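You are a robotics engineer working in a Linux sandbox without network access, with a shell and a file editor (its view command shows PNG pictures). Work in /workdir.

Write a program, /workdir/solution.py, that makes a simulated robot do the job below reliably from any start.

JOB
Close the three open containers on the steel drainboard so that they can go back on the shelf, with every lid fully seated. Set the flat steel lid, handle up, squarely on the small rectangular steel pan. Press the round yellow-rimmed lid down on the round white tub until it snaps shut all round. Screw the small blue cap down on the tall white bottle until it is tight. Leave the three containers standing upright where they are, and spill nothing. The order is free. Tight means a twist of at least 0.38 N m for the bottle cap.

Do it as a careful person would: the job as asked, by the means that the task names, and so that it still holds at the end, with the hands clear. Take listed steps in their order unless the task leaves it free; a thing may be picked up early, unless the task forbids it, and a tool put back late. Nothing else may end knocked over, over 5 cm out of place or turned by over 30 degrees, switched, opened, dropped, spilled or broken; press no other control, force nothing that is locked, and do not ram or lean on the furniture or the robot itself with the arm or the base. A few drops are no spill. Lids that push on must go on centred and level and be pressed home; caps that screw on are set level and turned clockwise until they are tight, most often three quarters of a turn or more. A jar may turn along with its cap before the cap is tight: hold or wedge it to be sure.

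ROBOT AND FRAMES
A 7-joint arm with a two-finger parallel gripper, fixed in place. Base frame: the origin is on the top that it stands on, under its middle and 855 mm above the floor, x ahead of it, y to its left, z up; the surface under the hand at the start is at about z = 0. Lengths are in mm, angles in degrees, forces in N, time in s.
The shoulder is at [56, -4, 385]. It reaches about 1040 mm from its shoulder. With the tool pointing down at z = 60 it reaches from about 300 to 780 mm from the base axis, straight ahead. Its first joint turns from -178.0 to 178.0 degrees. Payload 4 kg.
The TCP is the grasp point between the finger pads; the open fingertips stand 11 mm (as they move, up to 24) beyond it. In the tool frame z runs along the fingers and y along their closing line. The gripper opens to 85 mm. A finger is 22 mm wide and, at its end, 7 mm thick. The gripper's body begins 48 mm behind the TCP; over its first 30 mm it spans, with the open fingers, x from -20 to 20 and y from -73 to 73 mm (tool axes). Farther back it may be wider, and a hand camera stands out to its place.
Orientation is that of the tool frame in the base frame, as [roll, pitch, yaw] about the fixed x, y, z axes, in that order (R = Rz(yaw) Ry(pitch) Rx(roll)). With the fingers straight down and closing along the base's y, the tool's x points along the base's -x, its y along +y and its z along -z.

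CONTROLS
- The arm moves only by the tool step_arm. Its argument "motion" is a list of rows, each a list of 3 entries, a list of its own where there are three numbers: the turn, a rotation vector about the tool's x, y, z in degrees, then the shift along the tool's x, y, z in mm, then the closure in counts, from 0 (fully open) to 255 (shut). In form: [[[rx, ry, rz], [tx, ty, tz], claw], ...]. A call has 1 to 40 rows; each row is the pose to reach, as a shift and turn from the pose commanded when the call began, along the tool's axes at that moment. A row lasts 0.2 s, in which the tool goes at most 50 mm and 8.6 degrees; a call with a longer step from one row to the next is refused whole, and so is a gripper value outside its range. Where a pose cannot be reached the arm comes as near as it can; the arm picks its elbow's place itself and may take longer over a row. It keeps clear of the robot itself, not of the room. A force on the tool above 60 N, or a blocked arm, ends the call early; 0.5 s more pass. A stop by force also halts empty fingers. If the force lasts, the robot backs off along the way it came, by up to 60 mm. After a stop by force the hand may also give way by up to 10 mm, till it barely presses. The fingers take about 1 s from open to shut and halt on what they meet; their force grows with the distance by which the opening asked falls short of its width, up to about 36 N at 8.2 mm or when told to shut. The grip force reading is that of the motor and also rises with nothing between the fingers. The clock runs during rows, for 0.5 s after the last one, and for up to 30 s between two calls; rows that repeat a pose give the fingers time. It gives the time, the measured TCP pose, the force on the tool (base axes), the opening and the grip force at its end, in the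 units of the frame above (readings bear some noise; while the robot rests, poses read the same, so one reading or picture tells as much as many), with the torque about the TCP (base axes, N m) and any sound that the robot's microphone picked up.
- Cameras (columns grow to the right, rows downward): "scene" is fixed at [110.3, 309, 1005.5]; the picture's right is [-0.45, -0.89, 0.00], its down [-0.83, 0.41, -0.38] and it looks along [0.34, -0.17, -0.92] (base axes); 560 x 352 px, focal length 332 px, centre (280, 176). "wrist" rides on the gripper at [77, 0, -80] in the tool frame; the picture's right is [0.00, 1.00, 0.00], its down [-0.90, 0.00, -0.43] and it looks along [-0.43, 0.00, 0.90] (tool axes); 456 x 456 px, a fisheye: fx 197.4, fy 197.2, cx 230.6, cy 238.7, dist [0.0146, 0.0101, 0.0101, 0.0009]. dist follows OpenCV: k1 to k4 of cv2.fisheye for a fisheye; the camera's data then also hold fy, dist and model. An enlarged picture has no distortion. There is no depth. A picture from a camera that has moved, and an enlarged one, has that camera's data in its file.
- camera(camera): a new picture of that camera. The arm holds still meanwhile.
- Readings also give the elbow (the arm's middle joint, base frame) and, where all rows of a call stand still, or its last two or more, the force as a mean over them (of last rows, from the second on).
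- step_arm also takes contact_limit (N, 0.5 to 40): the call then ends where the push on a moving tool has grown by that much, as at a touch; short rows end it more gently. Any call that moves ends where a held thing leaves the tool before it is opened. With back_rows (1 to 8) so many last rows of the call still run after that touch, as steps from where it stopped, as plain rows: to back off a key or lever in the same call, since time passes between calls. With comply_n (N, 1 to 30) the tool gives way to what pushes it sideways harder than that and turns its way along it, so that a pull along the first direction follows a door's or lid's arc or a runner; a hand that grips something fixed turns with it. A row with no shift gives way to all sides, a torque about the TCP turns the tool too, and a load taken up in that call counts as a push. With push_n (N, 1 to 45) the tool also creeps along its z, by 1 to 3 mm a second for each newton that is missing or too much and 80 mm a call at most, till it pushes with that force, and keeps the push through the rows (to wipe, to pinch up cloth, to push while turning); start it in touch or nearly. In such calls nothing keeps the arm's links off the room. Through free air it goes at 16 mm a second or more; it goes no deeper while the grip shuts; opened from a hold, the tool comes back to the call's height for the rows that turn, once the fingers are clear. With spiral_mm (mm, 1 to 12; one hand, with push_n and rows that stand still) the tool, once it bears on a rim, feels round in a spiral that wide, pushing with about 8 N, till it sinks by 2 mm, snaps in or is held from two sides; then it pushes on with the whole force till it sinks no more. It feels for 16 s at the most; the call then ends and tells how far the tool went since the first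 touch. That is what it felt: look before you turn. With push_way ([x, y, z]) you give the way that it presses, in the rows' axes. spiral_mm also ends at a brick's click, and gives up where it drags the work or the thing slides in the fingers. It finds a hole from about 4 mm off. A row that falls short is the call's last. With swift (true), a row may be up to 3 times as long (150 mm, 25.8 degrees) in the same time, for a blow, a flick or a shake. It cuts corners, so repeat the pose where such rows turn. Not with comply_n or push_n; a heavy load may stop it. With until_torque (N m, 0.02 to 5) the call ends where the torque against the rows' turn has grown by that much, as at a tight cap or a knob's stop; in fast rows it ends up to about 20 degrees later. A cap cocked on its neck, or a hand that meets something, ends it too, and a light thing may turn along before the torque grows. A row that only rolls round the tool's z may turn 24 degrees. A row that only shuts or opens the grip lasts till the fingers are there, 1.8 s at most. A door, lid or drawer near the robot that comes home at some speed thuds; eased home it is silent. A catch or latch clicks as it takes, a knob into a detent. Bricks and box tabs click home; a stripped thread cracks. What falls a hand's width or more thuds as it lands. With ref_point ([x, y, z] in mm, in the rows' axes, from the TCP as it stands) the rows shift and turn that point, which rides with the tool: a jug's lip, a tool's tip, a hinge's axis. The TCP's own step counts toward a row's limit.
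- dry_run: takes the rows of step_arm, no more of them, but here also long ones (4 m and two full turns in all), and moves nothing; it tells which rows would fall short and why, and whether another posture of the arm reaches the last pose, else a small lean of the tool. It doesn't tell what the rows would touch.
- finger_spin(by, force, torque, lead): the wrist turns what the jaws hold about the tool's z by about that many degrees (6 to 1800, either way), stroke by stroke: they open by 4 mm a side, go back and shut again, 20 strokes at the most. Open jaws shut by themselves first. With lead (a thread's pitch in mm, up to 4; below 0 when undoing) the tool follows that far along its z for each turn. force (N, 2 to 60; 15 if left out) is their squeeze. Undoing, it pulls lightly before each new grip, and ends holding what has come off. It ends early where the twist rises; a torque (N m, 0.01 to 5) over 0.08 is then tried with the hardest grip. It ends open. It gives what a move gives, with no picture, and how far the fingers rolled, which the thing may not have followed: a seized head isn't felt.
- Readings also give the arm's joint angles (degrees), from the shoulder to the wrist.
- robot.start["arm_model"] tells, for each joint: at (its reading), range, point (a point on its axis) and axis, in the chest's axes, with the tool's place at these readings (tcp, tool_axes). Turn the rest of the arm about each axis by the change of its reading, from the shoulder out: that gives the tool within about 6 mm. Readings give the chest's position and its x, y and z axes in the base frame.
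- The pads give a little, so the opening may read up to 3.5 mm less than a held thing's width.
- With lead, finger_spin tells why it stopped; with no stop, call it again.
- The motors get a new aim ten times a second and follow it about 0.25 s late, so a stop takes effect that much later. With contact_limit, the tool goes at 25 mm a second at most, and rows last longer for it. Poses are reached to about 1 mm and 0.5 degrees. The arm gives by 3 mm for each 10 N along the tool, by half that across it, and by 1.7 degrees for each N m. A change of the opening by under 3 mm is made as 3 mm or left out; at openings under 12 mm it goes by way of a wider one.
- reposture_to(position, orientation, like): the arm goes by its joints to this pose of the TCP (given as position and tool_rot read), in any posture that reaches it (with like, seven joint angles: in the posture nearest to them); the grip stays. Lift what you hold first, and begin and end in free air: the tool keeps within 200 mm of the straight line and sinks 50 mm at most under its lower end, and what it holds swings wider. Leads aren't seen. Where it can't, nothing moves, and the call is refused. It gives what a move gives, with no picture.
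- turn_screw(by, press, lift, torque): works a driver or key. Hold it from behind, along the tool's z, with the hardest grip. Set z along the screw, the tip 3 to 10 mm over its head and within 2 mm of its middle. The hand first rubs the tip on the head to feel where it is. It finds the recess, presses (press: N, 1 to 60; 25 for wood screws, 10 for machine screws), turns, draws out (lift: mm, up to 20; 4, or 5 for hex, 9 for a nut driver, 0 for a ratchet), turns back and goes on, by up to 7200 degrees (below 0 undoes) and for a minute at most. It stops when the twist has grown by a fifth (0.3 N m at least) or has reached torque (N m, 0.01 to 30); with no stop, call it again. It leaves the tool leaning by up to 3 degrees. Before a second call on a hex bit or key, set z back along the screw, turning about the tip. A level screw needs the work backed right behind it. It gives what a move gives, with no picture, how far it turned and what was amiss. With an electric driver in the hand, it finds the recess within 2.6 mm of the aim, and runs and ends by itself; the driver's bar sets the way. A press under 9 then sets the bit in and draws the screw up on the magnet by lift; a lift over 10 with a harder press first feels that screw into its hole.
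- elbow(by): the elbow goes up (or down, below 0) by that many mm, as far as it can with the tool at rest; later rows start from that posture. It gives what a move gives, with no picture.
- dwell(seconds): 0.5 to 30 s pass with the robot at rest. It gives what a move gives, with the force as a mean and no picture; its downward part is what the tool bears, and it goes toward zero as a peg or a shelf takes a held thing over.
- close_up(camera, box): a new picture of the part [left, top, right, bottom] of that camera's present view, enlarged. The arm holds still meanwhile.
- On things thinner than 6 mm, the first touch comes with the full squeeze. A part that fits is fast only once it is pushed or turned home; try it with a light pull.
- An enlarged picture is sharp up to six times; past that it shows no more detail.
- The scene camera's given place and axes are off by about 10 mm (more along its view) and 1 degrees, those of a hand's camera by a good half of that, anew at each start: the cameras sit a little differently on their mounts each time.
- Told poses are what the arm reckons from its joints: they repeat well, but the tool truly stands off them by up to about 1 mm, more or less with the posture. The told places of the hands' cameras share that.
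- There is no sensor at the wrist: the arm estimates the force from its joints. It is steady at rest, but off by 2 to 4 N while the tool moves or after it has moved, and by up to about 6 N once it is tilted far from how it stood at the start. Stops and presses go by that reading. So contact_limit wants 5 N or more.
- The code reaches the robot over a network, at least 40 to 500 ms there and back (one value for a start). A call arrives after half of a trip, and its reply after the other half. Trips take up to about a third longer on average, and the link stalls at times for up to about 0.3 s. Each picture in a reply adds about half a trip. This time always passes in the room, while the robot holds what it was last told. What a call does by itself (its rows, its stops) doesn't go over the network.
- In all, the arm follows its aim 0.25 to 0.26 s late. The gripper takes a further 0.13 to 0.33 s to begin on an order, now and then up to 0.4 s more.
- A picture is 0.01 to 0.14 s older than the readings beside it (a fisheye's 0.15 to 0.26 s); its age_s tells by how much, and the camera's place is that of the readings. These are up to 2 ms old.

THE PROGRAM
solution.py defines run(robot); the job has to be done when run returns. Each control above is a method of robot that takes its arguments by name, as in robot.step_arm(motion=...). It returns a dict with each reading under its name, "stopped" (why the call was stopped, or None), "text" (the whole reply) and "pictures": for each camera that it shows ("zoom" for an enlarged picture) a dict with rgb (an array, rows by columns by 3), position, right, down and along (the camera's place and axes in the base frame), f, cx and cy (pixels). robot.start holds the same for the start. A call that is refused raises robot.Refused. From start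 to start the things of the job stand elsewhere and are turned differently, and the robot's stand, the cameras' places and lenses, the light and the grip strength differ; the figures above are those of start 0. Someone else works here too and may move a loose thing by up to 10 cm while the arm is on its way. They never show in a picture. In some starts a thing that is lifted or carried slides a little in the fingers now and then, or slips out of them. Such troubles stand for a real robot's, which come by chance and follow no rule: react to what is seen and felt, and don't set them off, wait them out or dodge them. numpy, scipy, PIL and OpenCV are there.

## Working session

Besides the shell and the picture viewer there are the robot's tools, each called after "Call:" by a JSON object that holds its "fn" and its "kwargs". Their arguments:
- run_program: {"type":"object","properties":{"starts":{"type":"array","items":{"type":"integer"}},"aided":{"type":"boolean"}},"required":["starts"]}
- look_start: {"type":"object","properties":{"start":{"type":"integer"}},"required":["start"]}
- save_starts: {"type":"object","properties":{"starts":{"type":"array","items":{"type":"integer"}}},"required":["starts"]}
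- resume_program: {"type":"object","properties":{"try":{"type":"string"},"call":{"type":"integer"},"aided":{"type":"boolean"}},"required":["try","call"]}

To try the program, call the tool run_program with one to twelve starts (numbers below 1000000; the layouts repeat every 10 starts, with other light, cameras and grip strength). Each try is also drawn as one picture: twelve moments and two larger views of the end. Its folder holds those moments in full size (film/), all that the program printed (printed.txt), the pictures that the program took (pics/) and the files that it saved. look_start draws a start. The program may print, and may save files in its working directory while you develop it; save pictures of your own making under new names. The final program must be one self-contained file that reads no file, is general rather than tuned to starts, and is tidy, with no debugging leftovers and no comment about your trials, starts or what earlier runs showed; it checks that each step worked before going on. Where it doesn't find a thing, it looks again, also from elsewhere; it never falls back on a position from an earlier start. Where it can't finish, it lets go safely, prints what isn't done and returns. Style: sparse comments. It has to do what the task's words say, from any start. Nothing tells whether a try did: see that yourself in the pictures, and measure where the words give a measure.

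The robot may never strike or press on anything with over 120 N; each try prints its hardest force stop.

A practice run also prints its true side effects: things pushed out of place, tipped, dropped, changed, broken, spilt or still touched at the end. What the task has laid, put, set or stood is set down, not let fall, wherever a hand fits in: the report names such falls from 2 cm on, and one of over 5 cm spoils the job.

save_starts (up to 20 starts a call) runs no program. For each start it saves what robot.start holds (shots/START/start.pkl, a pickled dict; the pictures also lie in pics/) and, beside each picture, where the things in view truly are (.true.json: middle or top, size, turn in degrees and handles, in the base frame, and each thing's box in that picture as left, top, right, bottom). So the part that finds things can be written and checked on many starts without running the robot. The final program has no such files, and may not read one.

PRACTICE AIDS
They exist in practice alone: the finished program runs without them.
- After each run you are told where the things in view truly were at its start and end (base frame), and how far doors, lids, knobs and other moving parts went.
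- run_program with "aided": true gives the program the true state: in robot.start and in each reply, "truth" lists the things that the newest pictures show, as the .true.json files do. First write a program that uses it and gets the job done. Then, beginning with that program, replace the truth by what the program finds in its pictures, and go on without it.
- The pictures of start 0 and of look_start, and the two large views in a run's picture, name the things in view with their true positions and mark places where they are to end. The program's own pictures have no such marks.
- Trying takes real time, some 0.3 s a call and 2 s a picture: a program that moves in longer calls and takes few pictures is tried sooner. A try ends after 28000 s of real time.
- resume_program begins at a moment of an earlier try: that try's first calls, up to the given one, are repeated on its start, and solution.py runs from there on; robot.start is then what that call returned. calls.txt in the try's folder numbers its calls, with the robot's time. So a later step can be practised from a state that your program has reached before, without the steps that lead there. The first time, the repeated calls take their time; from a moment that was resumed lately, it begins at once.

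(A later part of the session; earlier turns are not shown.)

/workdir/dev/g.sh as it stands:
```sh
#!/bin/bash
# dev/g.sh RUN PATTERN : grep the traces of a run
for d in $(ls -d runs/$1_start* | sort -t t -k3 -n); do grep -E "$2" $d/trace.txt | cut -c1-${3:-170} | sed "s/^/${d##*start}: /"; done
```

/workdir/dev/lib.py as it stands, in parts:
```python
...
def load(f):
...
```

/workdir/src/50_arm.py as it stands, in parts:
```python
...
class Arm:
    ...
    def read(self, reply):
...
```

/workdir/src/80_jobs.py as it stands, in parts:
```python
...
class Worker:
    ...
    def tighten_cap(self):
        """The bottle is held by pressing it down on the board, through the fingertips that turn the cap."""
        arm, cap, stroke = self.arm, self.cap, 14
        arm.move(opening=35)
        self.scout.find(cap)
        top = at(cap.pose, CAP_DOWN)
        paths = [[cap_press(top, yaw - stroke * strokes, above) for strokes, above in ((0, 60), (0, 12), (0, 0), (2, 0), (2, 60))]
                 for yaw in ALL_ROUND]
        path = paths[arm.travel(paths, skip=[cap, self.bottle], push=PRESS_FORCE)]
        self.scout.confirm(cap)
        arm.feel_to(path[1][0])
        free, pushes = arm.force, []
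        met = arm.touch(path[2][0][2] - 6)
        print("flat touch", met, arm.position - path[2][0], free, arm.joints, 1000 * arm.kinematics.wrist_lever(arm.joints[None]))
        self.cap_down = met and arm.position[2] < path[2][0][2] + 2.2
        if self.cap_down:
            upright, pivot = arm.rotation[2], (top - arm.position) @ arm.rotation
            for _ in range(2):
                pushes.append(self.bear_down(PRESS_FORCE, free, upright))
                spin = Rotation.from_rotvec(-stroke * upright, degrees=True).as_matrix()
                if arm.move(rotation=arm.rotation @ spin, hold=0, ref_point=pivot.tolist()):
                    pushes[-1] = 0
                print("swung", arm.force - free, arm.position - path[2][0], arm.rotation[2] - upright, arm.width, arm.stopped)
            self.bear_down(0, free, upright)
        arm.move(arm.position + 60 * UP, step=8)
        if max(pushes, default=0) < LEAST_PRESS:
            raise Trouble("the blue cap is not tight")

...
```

```bash
cd /workdir && dev/g.sh 035 'heard: snap|^slope|^tub ' 110; python - <<'E'
exec(open('/workdir/dev/lib.py').read())
for f in sorted(glob.glob('runs/035_*/log.pkl')):
    e=pickle.load(open(f,'rb'))[-1]; print(f[5:-8],{k:v for k,v in e['truth']['lid'].items() if k not in('box','name')}, e['truth']['soda crystals tub']['centre'])
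E
```

```text
0: slope [-0.2 -0.2  0. ]
0:   [199] step_arm ['heard: snap'] None [435.1, 139.0, 134.1] 0.0
0: tub True [109.7 110.  109.7 109.9 109.9 109.9 109.7]
1:   [160] step_arm ['heard: snap'] None [637.7, 132.9, 150.2] 0.0
1: slope [-0.2 -0.1  0. ]
1: tub True [109.8 110.1 110.  109.9 109.9 109.8 109.9]
3: slope [-0.2  1.9  0. ]
3:   [190] step_arm ['heard: snap'] None [428.5, 120.6, 173.2] 0.0
3: slope [0.1 0.  0. ]
3: tub True [111.2 111.4 111.4 111.4 111.  111.5 111.4]
4: slope [0.2 0.3 0. ]
4:   [178] step_arm ['heard: snap'] stopped in row 16: the force on the tool changed by as much as was asked; the
4: tub True [110.8 110.9 110.6 110.7 110.6 110.6 110.6]
5: slope [ 0.  -0.1  0. ]
5:   [213] step_arm ['heard: snap'] None [548.4, 272.1, 134.5] 0.0
5: tub True [110.1 110.4 110.4 110.1 110.1 109.9 110.3]
6:   [300] step_arm ['heard: snap'] None [373.4, 253.2, 150.3] 0.0
6: slope [ 0.1 -0.1  0. ]
6: tub True [111.  111.2 111.2 110.9 111.2 111.  111.1]
11:   [236] step_arm ['heard: snap'] None [638.8, 132.7, 150.0] 0.0
11: slope [0.1 0.1 0. ]
11: tub True [111.1 111.5 111.3 111.1 111.2 111.2 111. ]
18: slope [0.5 2.4 0. ]
18: slope [-0.1 -0.1  0. ]
18:   [243] step_arm ['heard: snap'] None [456.9, -173.8, 134.2] 0.0
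18: tub True [109.8 110.  109.6 109.8 109.6 109.8 109.9]
22: slope [0.2 0.5 0. ]
22:   [191] step_arm ['heard: snap'] None [445.0, 179.7, 134.7] 0.0
22: tub True [110.3 110.5 110.5 110.1 109.9 110.1 110.1]
27: slope [-2.6  0.5  0. ]
27:   [326] step_arm ['heard: snap'] None [523.3, 204.7, 134.1] 0.0
27: slope [-0.2  0.1  0. ]
27: tub True [109.1 109.2 109.1 109.3 109.2 109.1 109.3]
38:   [176] step_arm ['heard: snap'] None [498.0, -176.3, 150.2] 0.0
38: slope [-0.   0.1  0. ]
38: tub True [110.8 111.  110.9 110.8 110.8 110.8 110.7]
035_start0 {'centre': [435.0, 138.0, 106.0], 'size': [118.0, 118.0, 10.0], 'yaw': -74.0, 'tilt': 0, 'foot_top_z': [102.0, 111.0]} [435.0, 138.0, 54.0]
035_start1 {'centre': [595.0, 134.0, 107.0], 'size': [118.0, 118.0, 10.0], 'yaw': -86.0, 'tilt': 0, 'foot_top_z': [103.0, 112.0]} [595.0, 135.0, 54.0]
035_start11 {'centre': [580.0, 138.0, 107.0], 'size': [118.0, 118.0, 10.0], 'yaw': -77.0, 'tilt': 0, 'foot_top_z': [103.0, 112.0]} [580.0, 138.0, 54.0]
035_start18 {'centre': [458.0, -175.0, 106.0], 'size': [118.0, 118.0, 10.0], 'yaw': 127.0, 'tilt': 0, 'foot_top_z': [102.0, 111.0]} [458.0, -175.0, 54.0]
035_start22 {'centre': [445.0, 181.0, 106.0], 'size': [118.0, 118.0, 10.0], 'yaw': -74.0, 'tilt': 0, 'foot_top_z': [102.0, 111.0]} [445.0, 181.0, 54.0]
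035_start27 {'centre': [506.0, 213.0, 106.0], 'size': [118.0, 118.0, 10.0], 'yaw': -175.0, 'tilt': 0, 'foot_top_z': [102.0, 111.0]} [506.0, 213.0, 54.0]
035_start29 {'centre': [389.0, -168.0, 112.0], 'size': [118.0, 118.0, 10.0], 'yaw': -117.0, 'tilt': 180, 'foot_top_z': [107.0, 117.0]} [385.0, -140.0, 54.0]
035_start3 {'centre': [429.0, 129.0, 107.0], 'size': [118.0, 118.0, 10.0], 'yaw': 156.0, 'tilt': 0, 'foot_top_z': [103.0, 112.0]} [429.0, 129.0, 54.0]
035_start38 {'centre': [457.0, -178.0, 107.0], 'size': [118.0, 118.0, 10.0], 'yaw': 136.0, 'tilt': 0, 'foot_top_z': [103.0, 112.0]} [457.0, -178.0, 54.0]
035_start4 {'centre': [419.0, 168.0, 107.0], 'size': [118.0, 118.0, 10.0], 'yaw': -79.0, 'tilt': 0, 'foot_top_z': [103.0, 112.0]} [419.0, 169.0, 54.0]
035_start5 {'centre': [549.0, 273.0, 106.0], 'size': [118.0, 118.0, 10.0], 'yaw': -162.0, 'tilt': 0, 'foot_top_z': [102.0, 111.0]} [549.0, 273.0, 54.0]
035_start6 {'centre': [395.0, 217.0, 107.0], 'size': [118.0, 118.0, 10.0], 'yaw': -58.0, 'tilt': 0, 'foot_top_z': [103.0, 112.0]} [395.0, 218.0, 54.0]
```

```bash
cd /workdir && dev/g.sh 035 '^flat touch|^swung|== tighten|== run_cap|force on the tool|60 N' 175 | sed 's/flat touch/FT/; s/stopped in row/SR/'
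```

```text
0:   == run_cap_down: turned 245 cap [591.0, 78.0, 232.0] tilt 0 bottle [591.0, 78.0] yaw 176.0
0: FT True [-0.5  0.   0.3] [3.  1.6 2. ] [  83.3   77.1   59.5  109.9   47.6   32.6 -142.9] [244.6]
0: swung [-4.  -1.8 48.5] [ 3.5  4.1 -1.7] [ 0.  -0.   0.1] 35.3 None
0: swung [-7.2 -1.6 47.9] [ 7.   8.2 -1.6] [ 0.  -0.   0.1] 34.4 None
0:   == tighten_cap: turned 262 cap [589.0, 80.0, 232.0] tilt 0 bottle [589.0, 80.0] yaw 167.0
1:   == run_cap_down: turned 247 cap [347.0, 82.0, 232.0] tilt 0 bottle [347.0, 82.0] yaw -165.0
1: FT True [ 0.7  0.4 -0.9] [-1.9  0.7 -1.1] [-43.1  79.4 -53.4  83.4  -3.3  96.9 126.1] [246.5]
1: swung [-0.3 -1.  51.9] [-3.  -2.9 -2.9] [ 0.  -0.   0.1] 35.1 None
1: swung [-0.3  0.2 52.7] [-9.7 -4.6 -3. ] [ 0.  -0.   0.1] 35.9 None
1:   == tighten_cap: turned 266 cap [345.0, 83.0, 232.0] tilt 0 bottle [345.0, 83.0] yaw -171.0
3:   == run_cap_down: turned 247 cap [560.0, -62.0, 232.0] tilt 0 bottle [560.0, -62.0] yaw 175.0
3: FT True [-0.2 -0.5  1. ] [ 1.6 -1.2  1.5] [-108.1  -82.2 -113.1  112.8   34.8   25.  -132.5] [205.5]
3: swung [-2.5  4.2 47.6] [ 5.   2.1 -1.4] [ 0.  -0.   0.1] 36.1 None
3: swung [-5.8  4.  45.5] [ 9.4  3.7 -1.5] [ 0.  -0.   0.1] 33.9 None
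3:   == tighten_cap: turned 263 cap [560.0, -60.0, 232.0] tilt 0 bottle [560.0, -60.0] yaw 167.0
4:   [178] step_arm ['heard: snap'] SR 16: the force on the tool changed by as much as was asked; the commanded pose now lies on the r [418.7, 168.7, 135.8] 0.0
4:   == run_cap_down: turned 247 cap [554.0, 43.0, 232.0] tilt 0 bottle [554.0, 43.0] yaw -71.0
4: FT True [0.6 0.7 0.3] [ 2.6 -2.   0.8] [-106.4  -73.4 -127.8  100.1   39.8   50.3 -135.2] [218.4]
4: swung [-3.9  0.6 49.5] [ 5.2  2.9 -1.5] [ 0.  -0.   0.1] 36.0 None
4: swung [-4.8 -1.3 46.8] [10.3  2.4 -1.3] [ 0.  -0.   0.1] 37.2 None
4:   == tighten_cap: turned 261 cap [554.0, 44.0, 232.0] tilt 0 bottle [554.0, 44.0] yaw -74.0
5:   [98] step_arm [] SR 3: the force on the tool passed its limit at 60 N (the readings are from after the stop); the c [403.5, -85.8, 34.0] 0.0
5:   == run_cap_down: turned 248 cap [570.0, 43.0, 232.0] tilt 0 bottle [570.0, 43.0] yaw 163.0
5: FT True [-0.3  0.4  0.5] [ 3.3 -3.8 -1.2] [  64.6   65.4   33.5   99.6   56.    63.7 -148.8] [262.]
5: swung [-3.8  1.8 47.6] [ 2.8  2.7 -1.3] [ 0.  -0.   0.1] 31.2 None
5: swung [-6.   0.5 51.9] [ 8.2  4.9 -1.5] [ 0.  -0.   0.1] 32.9 None
5:   == tighten_cap: turned 264 cap [570.0, 45.0, 232.0] tilt 0 bottle [570.0, 45.0] yaw 157.0
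6:   == run_cap_down: turned 250 cap [544.0, 169.0, 232.0] tilt 0 bottle [544.0, 169.0] yaw 131.0
6: FT True [-0.1  0.   0.5] [-2.4  0.2  1. ] [  82.5   67.3   39.1  100.6 -127.5  -59.    33.8] [255.1]
6: swung [-1.8 -1.7 50. ] [ 3.8  2.8 -1.4] [ 0.  -0.   0.1] 34.3 None
6: swung [-3.3 -4.8 50.8] [ 8.   5.5 -1.3] [ 0.  -0.   0.1] 35.3 None
6:   == tighten_cap: turned 261 cap [542.0, 171.0, 232.0] tilt 0 bottle [542.0, 171.0] yaw 124.0
11:   == run_cap_down: turned 248 cap [346.0, 81.0, 232.0] tilt 0 bottle [346.0, 81.0] yaw -165.0
11: FT True [-0.2  0.2  0.4] [-1.9 -2.1  0. ] [-51.9  74.2 -47.4  94.3 -11.3  85.  132.1] [227.7]
11: swung [ 3.4 -3.4 50.8] [-5.6 -2.2 -1.7] [0.  0.  0.1] 36.0 None
11: swung [ 0.  -2.2 45.8] [-14.1  -1.6  -1.6] [ 0.  -0.   0.1] 34.8 None
11:   == tighten_cap: turned 263 cap [341.0, 83.0, 232.0] tilt 0 bottle [341.0, 83.0] yaw -176.0
18:   == run_cap_down: turned 248 cap [374.0, -367.0, 232.0] tilt 0 bottle [374.0, -367.0] yaw 23.0
18: FT True [0.4 0.2 0. ] [5.  3.2 1.4] [  10.5   65.9   32.6   97.4   49.9   68.9 -146.5] [255.4]
18: swung [-1.9  4.3 46.4] [ 2.8 -1.3 -1.7] [ 0.  -0.   0.1] 28.5 None
18: swung [-6.3 -1.3 51. ] [ 4.1 -7.9 -2. ] [ 0.  -0.   0.1] 42.2 None
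18:   == tighten_cap: turned 259 cap [375.0, -366.0, 232.0] tilt 0 bottle [375.0, -366.0] yaw 20.0
22:   == run_cap_down: turned 248 cap [586.0, 68.0, 232.0] tilt 0 bottle [586.0, 68.0] yaw -99.0
22: FT True [ 0.  -0.2 -0.4] [2.3 2.8 0.9] [  85.9   81.9   65.7  111.8   36.9   26.4 -134.2] [214.]
22: swung [-4.8  1.  51. ] [ 3.6  3.  -1.8] [ 0.  -0.   0.1] 32.0 None
22: swung [-6.4 -1.2 47.4] [ 8.6  4.6 -2. ] [ 0.  -0.   0.1] 38.4 None
22:   == tighten_cap: turned 260 cap [583.0, 69.0, 232.0] tilt 0 bottle [583.0, 69.0] yaw -106.0
27:   == run_cap_down: turned 252 cap [543.0, 36.0, 232.0] tilt 0 bottle [543.0, 36.0] yaw 51.0
27: FT True [-0.1  0.  -0.2] [-0.8 -0.1 -2.6] [-107.8  -70.2 -133.1  103.2   46.6   52.1 -142.7] [242.7]
27: swung [ 0.7 -0.2 53.1] [ 6.1  2.  -2.2] [ 0.  -0.   0.1] 40.8 None
27: swung [3.9 1.6 3.6] [ 7.7  2.4 -0.6] [ 0.  -0.   0.1] 35.2 None
27:   == tighten_cap: turned 265 cap [542.0, 41.0, 232.0] tilt 0 bottle [542.0, 41.0] yaw 42.0
38:   == run_cap_down: turned 247 cap [372.0, -367.0, 232.0] tilt 0 bottle [372.0, -367.0] yaw 23.0
38: FT True [ 0.2 -0.1 -0.4] [ 1.7 -3.9  2.1] [  31.2   76.7   59.   115.6   43.3   33.8 -142.7] [243.8]
38: swung [-1.   7.1 47.1] [ 3.4 -0.6 -2.3] [ 0.  -0.   0.1] 27.9 None
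38: swung [-4.4 -0.4 47.1] [ 5.9 -5.9 -2.7] [0.  0.  0.1] 43.9 None
38:   == tighten_cap: turned 261 cap [371.0, -365.0, 232.0] tilt 0 bottle [371.0, -365.0] yaw 18.0
```

```bash
cd /workdir && grep -B14 -A4 "yellow lid is not where" runs/035_start11/trace.txt | cut -c1-170; dev/g.sh 035 'roll|^plate|sight steel lid r30|sight pan' 130 | grep -v "^22"
```

```text
[0] t0 survey
  search {'yellow lid': (301, None), 'blue cap': (2, None), 'tub': (2, None), 'pan': (9, None), 'steel lid': (6, None), 'bottle': (10, None)} [ 666.  -212.     0.5]
[39] t70 calibrate
Trouble: the yellow lid is not where it was seen
[48] t91 survey
  search {'yellow lid': (30, None), 'blue cap': (6, None), 'tub': (2, None), 'pan': (11, None), 'steel lid': (5, None), 'bottle': (12, None)} [ 666. -207.    1.]
[93] t161 calibrate
  search {'yellow lid': (3, None), 'blue cap': (3, None), 'tub': (4, None), 'pan': (4, None), 'steel lid': (5, None), 'bottle': (3, None)} [ 656.  -193.8    0.5]
0:   [232] t422 sight pan r30 ok sc 0.44 sh 0.88 err [-0.6 -0.7  0.2] z 33.0 tilt 0 cam 245
0:   [240] t434 sight steel lid r30 ok sc 0.40 sh 0.98 err [ 0.3 -0.6  0.4] z 18.0 tilt 0 cam 163
0:   [254] t456 sight pan r30 ok sc 0.27 sh 0.57 err [ 0.  -0.2 -0. ] z 33.0 tilt 0 cam 185
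0:   roll 0 true 0
0:   [266] t475 sight steel lid r30 ok sc 0.30 sh 0.83 err [-0.  -0.4  0.1] z 83.0 tilt 0 cam 228
0: plate [-0.  -0.2  0.2]
1:   [214] t429 sight pan r30 ok sc 0.44 sh 0.87 err [ 0.5  0.4 -0.3] z 33.0 tilt 0 cam 246
1:   [219] t437 sight steel lid r30 ok sc 0.36 sh 0.83 err [-0.9 -0.8  0.2] z 18.0 tilt 0 cam 163
1:   [239] t477 sight pan r30 ok sc 0.28 sh 0.50 err [-2.5 -1.  -0.4] z 33.0 tilt 0 cam 185
1:   roll 0 true 1
1:   [250] t497 sight steel lid r30 ok sc 0.33 sh 0.79 err [-0.1  0.  -0.5] z 83.0 tilt 0 cam 228
1: plate [ 0.4  0.1 -0.1]
3:   [265] t516 sight pan r30 ok sc 0.45 sh 0.94 err [-0.  -0.7 -0.9] z 33.0 tilt 0 cam 245
3:   [272] t528 sight steel lid r30 ok sc 0.42 sh 0.96 err [ 0.5 -1.2 -0.4] z 18.0 tilt 0 cam 164
3:   [293] t563 sight pan r30 ok sc 0.32 sh 0.57 err [-0.  -0.3 -1. ] z 33.0 tilt 0 cam 185
3:   roll -6 true 0
3:   [307] t588 sight steel lid r30 ok sc 0.37 sh 0.83 err [-1.1 -1.3 -0.6] z 83.0 tilt 0 cam 228
3: plate [-0.  -1.  -0.5]
4:   [220] t398 sight pan r30 ok sc 0.48 sh 0.91 err [-0.4 -0.8 -0.1] z 33.0 tilt 0 cam 245
4:   [225] t406 sight steel lid r30 ok sc 0.38 sh 0.97 err [ 0.3 -1.   0.6] z 18.0 tilt 0 cam 163
4:   [279] t493 sight pan r30 ok sc 0.47 sh 0.90 err [-0.6 -0.4 -0. ] z 33.0 tilt 0 cam 245
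4:   [284] t500 sight steel lid r30 ok sc 0.38 sh 0.96 err [ 0.1 -1.7  0.2] z 18.0 tilt 0 cam 163
4:   [301] t525 sight pan r30 ok sc 0.32 sh 0.59 err [-0.7 -1.8  0. ] z 33.0 tilt 0 cam 185
4:   roll 0 true 1
4:   [314] t546 sight steel lid r30 ok sc 0.41 sh 0.79 err [-0.4 -1.1  0.2] z 83.0 tilt 0 cam 228
4: plate [ 0.3 -0.3  0.2]
5:   [254] t517 sight pan r30 ok sc 0.44 sh 0.81 err [-1.2 -0.   0.2] z 33.0 tilt 0 cam 245
5:   [261] t530 sight steel lid r30 ok sc 0.41 sh 0.98 err [-0.1 -0.9  0.9] z 18.0 tilt 0 cam 164
5:   [283] t574 sight pan r30 ok sc 0.26 sh 0.54 err [-0.6  0.4  0.4] z 33.0 tilt 0 cam 186
5:   roll 0 true 2
5:   [293] t593 sight steel lid r30 ok sc 0.42 sh 0.84 err [-0.4 -0.5  1. ] z 83.0 tilt 0 cam 228
5: plate [0.3 0.  0.6]
6:   [349] t668 sight pan r30 ok sc 0.46 sh 0.93 err [-0.  -0.7  1.3] z 33.0 tilt 0 cam 245
6:   [356] t681 sight steel lid r30 ok sc 0.38 sh 0.86 err [ 0.6 -0.8  0.9] z 18.0 tilt 0 cam 163
6:   [373] t709 sight pan r30 ok sc 0.29 sh 0.51 err [0.5 0.3 1.2] z 33.0 tilt 0 cam 185
6:   roll 0 true 0
6:   [383] t729 sight steel lid r30 ok sc 0.35 sh 0.70 err [-0.3 -0.7  1.4] z 83.0 tilt 0 cam 229
6: plate [ 0.2 -0.   1.2]
11:   [292] t530 sight pan r30 ok sc 0.45 sh 0.92 err [ 0.8 -0.7 -0.2] z 33.0 tilt 0 cam 246
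11:   [297] t538 sight steel lid r30 ok sc 0.37 sh 0.91 err [ 0.8 -0.2  0.6] z 18.0 tilt 0 cam 164
11:   [319] t576 sight pan r30 ok sc 0.27 sh 0.51 err [ 0.2 -0.5  0.2] z 33.0 tilt 0 cam 185
11:   roll 0 true 0
11:   [330] t596 sight steel lid r30 ok sc 0.33 sh 0.87 err [ 0.2 -1.3 -0.6] z 83.0 tilt 0 cam 228
11: plate [-0.  -0.8  0.3]
18:   [285] t512 sight pan r30 ok sc 0.43 sh 0.84 err [-0.6  0.4  1. ] z 33.0 tilt 0 cam 245
18:   [292] t525 sight steel lid r30 ok sc 0.40 sh 0.95 err [-0.1 -0.8  0.4] z 18.0 tilt 0 cam 164
18:   [305] t547 sight pan r30 ok sc 0.43 sh 0.83 err [-1.   0.7  0.9] z 33.0 tilt 0 cam 244
18:   [312] t557 sight steel lid r30 FAIL sc 0.11 sh 0.30 err [ 12.6 -67.7   1.7] z 18.0 tilt 0 cam 163
18:   [316] t561 sight steel lid r30 ok sc 0.39 sh 0.97 err [-0.1  0.1  0.7] z 18.0 tilt 0 cam 164
18:   [370] t649 sight pan r30 ok sc 0.43 sh 0.86 err [-0.8  0.6  1. ] z 33.0 tilt 0 cam 245
18:   [377] t659 sight steel lid r30 ok sc 0.39 sh 0.88 err [-1.3 -0.7  0.9] z 18.0 tilt 0 cam 163
18:   [441] t759 sight pan r30 ok sc 0.44 sh 0.89 err [-0.8  0.6  0.9] z 33.0 tilt 0 cam 245
18:   [451] t775 sight steel lid r30 ok sc 0.38 sh 0.93 err [ 0.4 -0.2  0.4] z 18.0 tilt 0 cam 164
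18:   [475] t814 sight pan r30 ok sc 0.28 sh 0.59 err [-0.2  0.6  0.6] z 33.0 tilt 0 cam 185
18:   roll 0 true 0
18:   [488] t833 sight steel lid r30 ok sc 0.32 sh 0.82 err [-1.4  0.3  1.1] z 83.0 tilt 0 cam 229
18: plate [ 0.8 -1.2  0.5]
27:   [403] t748 sight pan r30 ok sc 0.42 sh 0.85 err [-2.7 -0.2  1.1] z 33.0 tilt 0 cam 244
27:   [406] t750 sight pan r30 ok sc 0.39 sh 0.89 err [-2.8  0.1  0.7] z 33.0 tilt 0 cam 245
27:   [413] t762 sight steel lid r30 ok sc 0.43 sh 0.98 err [-2.2 -2.1  1. ] z 18.0 tilt 0 cam 164
27:   [428] t787 sight pan r30 ok sc 0.28 sh 0.59 err [-3.4  0.7  1.2] z 33.0 tilt 0 cam 185
27:   roll 0 true 1
27:   [440] t807 sight steel lid r30 ok sc 0.31 sh 0.74 err [-3.   0.5  1.2] z 83.0 tilt 0 cam 229
27: plate [ 0.5 -1.2  1. ]
29:   [510] t793 sight pan r30 ok sc 0.43 sh 0.90 err [-0.6  0.8  0.2] z 33.0 tilt 0 cam 245
29:   [518] t804 sight steel lid r30 ok sc 0.42 sh 0.93 err [ 0.1 -0.1  0.8] z 18.0 tilt 0 cam 163
29:   [537] t833 sight pan r30 ok sc 0.27 sh 0.49 err [ 0.1  0.6 -0. ] z 33.0 tilt 0 cam 185
29:   roll 0 true 1
29:   [547] t848 sight steel lid r30 ok sc 0.41 sh 0.76 err [ 0.6 -1.1  0.4] z 83.0 tilt 0 cam 228
29: plate [-1.4 -0.7  0.4]
38:   [231] t461 sight pan r30 ok sc 0.44 sh 0.87 err [-0.2  1.9  0. ] z 33.0 tilt 0 cam 246
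38:   [241] t478 sight steel lid r30 ok sc 0.39 sh 0.97 err [-0.7  0.6 -0.6] z 18.0 tilt 0 cam 164
38:   [260] t515 sight pan r30 ok sc 0.30 sh 0.60 err [-0.6  0.8  0.2] z 33.0 tilt 0 cam 185
38:   roll 0 true 0
38:   [273] t538 sight steel lid r30 ok sc 0.32 sh 0.77 err [0.3 1.2 0.2] z 83.0 tilt 0 cam 229
38: plate [-0.1 -0.6  0. ]
```

```bash
cd /workdir && grep -A22 "flat touch" runs/035_start27/trace.txt | cut -c1-200; grep -A16 "flat touch" runs/035_start18/trace.txt | cut -c1-130;  grep -B8 -A8 "60 N" runs/035_start5/trace.txt | cut -c1-200;  dev/g.sh 035 '^dragged' | awk '{printf "%s ", $0; if (NR%3==0) print ""}' | sed 's/dragged//g'
```

```text
flat touch True [-0.1  0.  -0.2] [-0.8 -0.1 -2.6] [-107.8  -70.2 -133.1  103.2   46.6   52.1 -142.7] [242.7]
  push [-0.4  1.6 16.2] [531.   56.1 253.8] 35.6
  push [-1.8  3.4 35.9] [531.   56.6 253.1] 35.6
  push [-0.6  2.6 47.2] [530.9  56.8 252.8] 35.6
  push [ 2.8  3.2 48.9] [530.7  56.8 252.7] 35.6
  push [ 1.4  1.6 48.2] [530.8  56.9 252.6] 35.6
swung [ 0.7 -0.2 53.1] [ 6.1  2.  -2.2] [ 0.  -0.   0.1] 40.8 None
  [540] step_arm [] stopped in row 2: the held thing left the tool; the commanded pose is now the measured one [540.2, 62.9, 253.3] 31.2
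swung [3.9 1.6 3.6] [ 7.7  2.4 -0.6] [ 0.  -0.   0.1] 35.2 None
  push [3.6 1.8 1.9] [539.   59.2 254.5] 35.2
  !! moved pot detergent bottle [543.0, 36.0, 119.0] [542.0, 41.0, 119.0]
  == tighten_cap: turned 265 cap [542.0, 41.0, 232.0] tilt 0 bottle [542.0, 41.0] yaw 42.0
All three containers are closed.
calls 544 time 979.9 cpu 107
flat touch True [0.4 0.2 0. ] [5.  3.2 1.4] [  10.5   65.9   32.6   97.4   49.9   68.9 -146.5] [255.4]
  push [-0.3  1.7 19. ] [ 385.5 -348.4  254.4] 35.5
  push [ 0.9  2.  36.2] [ 385.7 -348.2  253.9] 35.5
  push [ 2.  -0.1 46.8] [ 385.7 -347.9  253.6] 35.5
  push [ 2.8 -0.2 47. ] [ 385.7 -347.8  253.4] 35.5
swung [-1.9  4.3 46.4] [ 2.8 -1.3 -1.7] [ 0.  -0.   0.1] 28.5 None
  push [-0.8 -0.2 49.9] [ 387.8 -350.9  253.1] 35.1
swung [-6.3 -1.3 51. ] [ 4.1 -7.9 -2. ] [ 0.  -0.   0.1] 42.2 None
  push [-1.4  0.5 44.2] [ 390.5 -355.5  253.4] 34.0
  push [-0.6 -0.9 33.6] [ 390.3 -355.2  253.7] 33.3
  push [-0.2 -1.9 24.5] [ 390.2 -355.1  253.9] 33.3
  push [ 0.9 -1.5 13.1] [ 389.9 -355.   254.7] 32.9
  push [ 0.2 -0.4  2.4] [ 389.9 -354.9  254.9] 32.6
  [584] step_arm [] stopped in row 2: the held thing left the tool; the commanded pose is now the measured one [390.3, -354.7, 255
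  push [-0.4 -1.4 -1.2] [ 390.4 -354.5  255.9] 35.1
  == tighten_cap: turned 259 cap [375.0, -366.0, 232.0] tilt 0 bottle [375.0, -366.0] yaw 20.0
All three containers are closed.
  [76] t150 sight yellow lid r30 ok sc 0.60 sh 1.00 err [-0.8 -0.1 -0. ] z 5.0 tilt 0 cam 150
  [81] t159 sight yellow lid r12 ok sc 0.46 sh 0.77 err [0.1 0.5 0. ] z 5.0 tilt 0 cam 46
drag 150 [398.8  45.1  33.6] [ 0.1 -0.2  8.1]
dragged [ 399.9 -103.8   33.3] [0.1 4.7 9.4]
  [89] t176 sight yellow lid r30 ok sc 0.55 sh 0.94 err [-1.1 -0.1  0. ] z 5.0 tilt 0 cam 150
  [92] t180 sight yellow lid r30 ok sc 0.60 sh 1.00 err [-0.7  0.2  0. ] z 5.0 tilt 0 cam 149
  [95] t188 sight yellow lid r12 ok sc 0.48 sh 0.81 err [ 0.6  0.5 -0. ] z 5.0 tilt 0 cam 46
drag 47 [404.1 -71.1  33.4] [-0.4  0.6  7.6]
  [98] step_arm [] stopped in row 3: the force on the tool passed its limit at 60 N (the readings are from after the stop); the c [403.5, -85.8, 34.0] 0.0
dragged [403.5 -85.8  34. ] [0.6 0.3 0.2]
  [103] t203 sight yellow lid r30 ok sc 0.49 sh 0.82 err [-1.1 -0.   0. ] z 5.0 tilt 0 cam 150
  [106] t207 sight yellow lid r30 ok sc 0.60 sh 1.00 err [-0.7 -0.2 -0. ] z 5.0 tilt 0 cam 149
  [112] t218 sight yellow lid r12 ok sc 0.47 sh 0.81 err [0.7 0.  0. ] z 5.0 tilt 0 cam 46
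drag 34 [404.4 -83.9  33.5] [-0.5  1.1  7.2]
dragged [ 402.7 -117.3   33.6] [0.6 3.4 8. ]
  [122] t236 sight yellow lid r30 ok sc 0.60 sh 1.00 err [-0.7  0.4  0. ] z 5.0 tilt 0 cam 149
  [127] t246 sight yellow lid r12 ok sc 0.47 sh 0.76 err [ 0.9 -0.3 -0. ] z 5.0 tilt 0 cam 45
0:  [ 402.  -107.1   33.2] [ 0.6  3.4 10.7] 0:  [ 400.9 -117.    33.1] [-0.5  3.9  8.6] 1:  [ 400.2 -164.9   32.3] [0.4 2.8 8.5] 
1:  [ 400.5 -163.6   32.2] [-1.   3.5  7.6] 3:  [ 410.9 -115.1   33.3] [-0.2  1.8  6.7] 3:  [ 411.  -114.9   33.3] [0.4 2.6 6.3] 
4:  [ 397.3 -116.7   33. ] [-0.1  3.1  9.1] 4:  [ 398.8 -117.8   32.9] [1.4 0.  8.3] 5:  [ 399.9 -103.8   33.3] [0.1 4.7 9.4] 
5:  [403.5 -85.8  34. ] [0.6 0.3 0.2] 5:  [ 402.7 -117.3   33.6] [0.6 3.4 8. ] 5:  [ 402.9 -116.6   33.6] [1.2 4.1 7.2] 
6:  [415.3 -75.2  33.2] [-1.3  0.8  6.3] 6:  [ 421.1 -115.    33.3] [-0.5  1.3  7.3] 6:  [ 421.  -114.2   33.2] [-0.6  2.4  7.7] 
11:  [ 398.9 -167.2   33.4] [0.3 4.3 6.6] 11:  [ 400.3 -167.    33.1] [0.8 3.7 7.3] 18:  [ 177.8 -342.1   33.3] [2.2 2.6 7.4] 
18:  [ 177.5 -342.8   33.1] [2.  2.  8.5] 22:  [409.2 -97.   33.5] [0.9 5.4 8.5] 22:  [ 411.4 -115.9   33.4] [0.4 6.3 8. ] 
22:  [ 412.2 -116.3   33.5] [1.1 5.1 7.8] 27:  [ 392.4 -115.2   33.2] [0.5 1.6 4.1] 29:  [ 144.8 -369.2   33.4] [0.7 3.9 5.5] 
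29:  [ 142.3 -376.6   33.2] [-0.2  3.5  4.7] 38:  [ 149.  -314.4   33.2] [4.1 1.1 7.9] 38:  [ 149.6 -315.6   33.2] [ 4.6 -1.6  7.4] 
```

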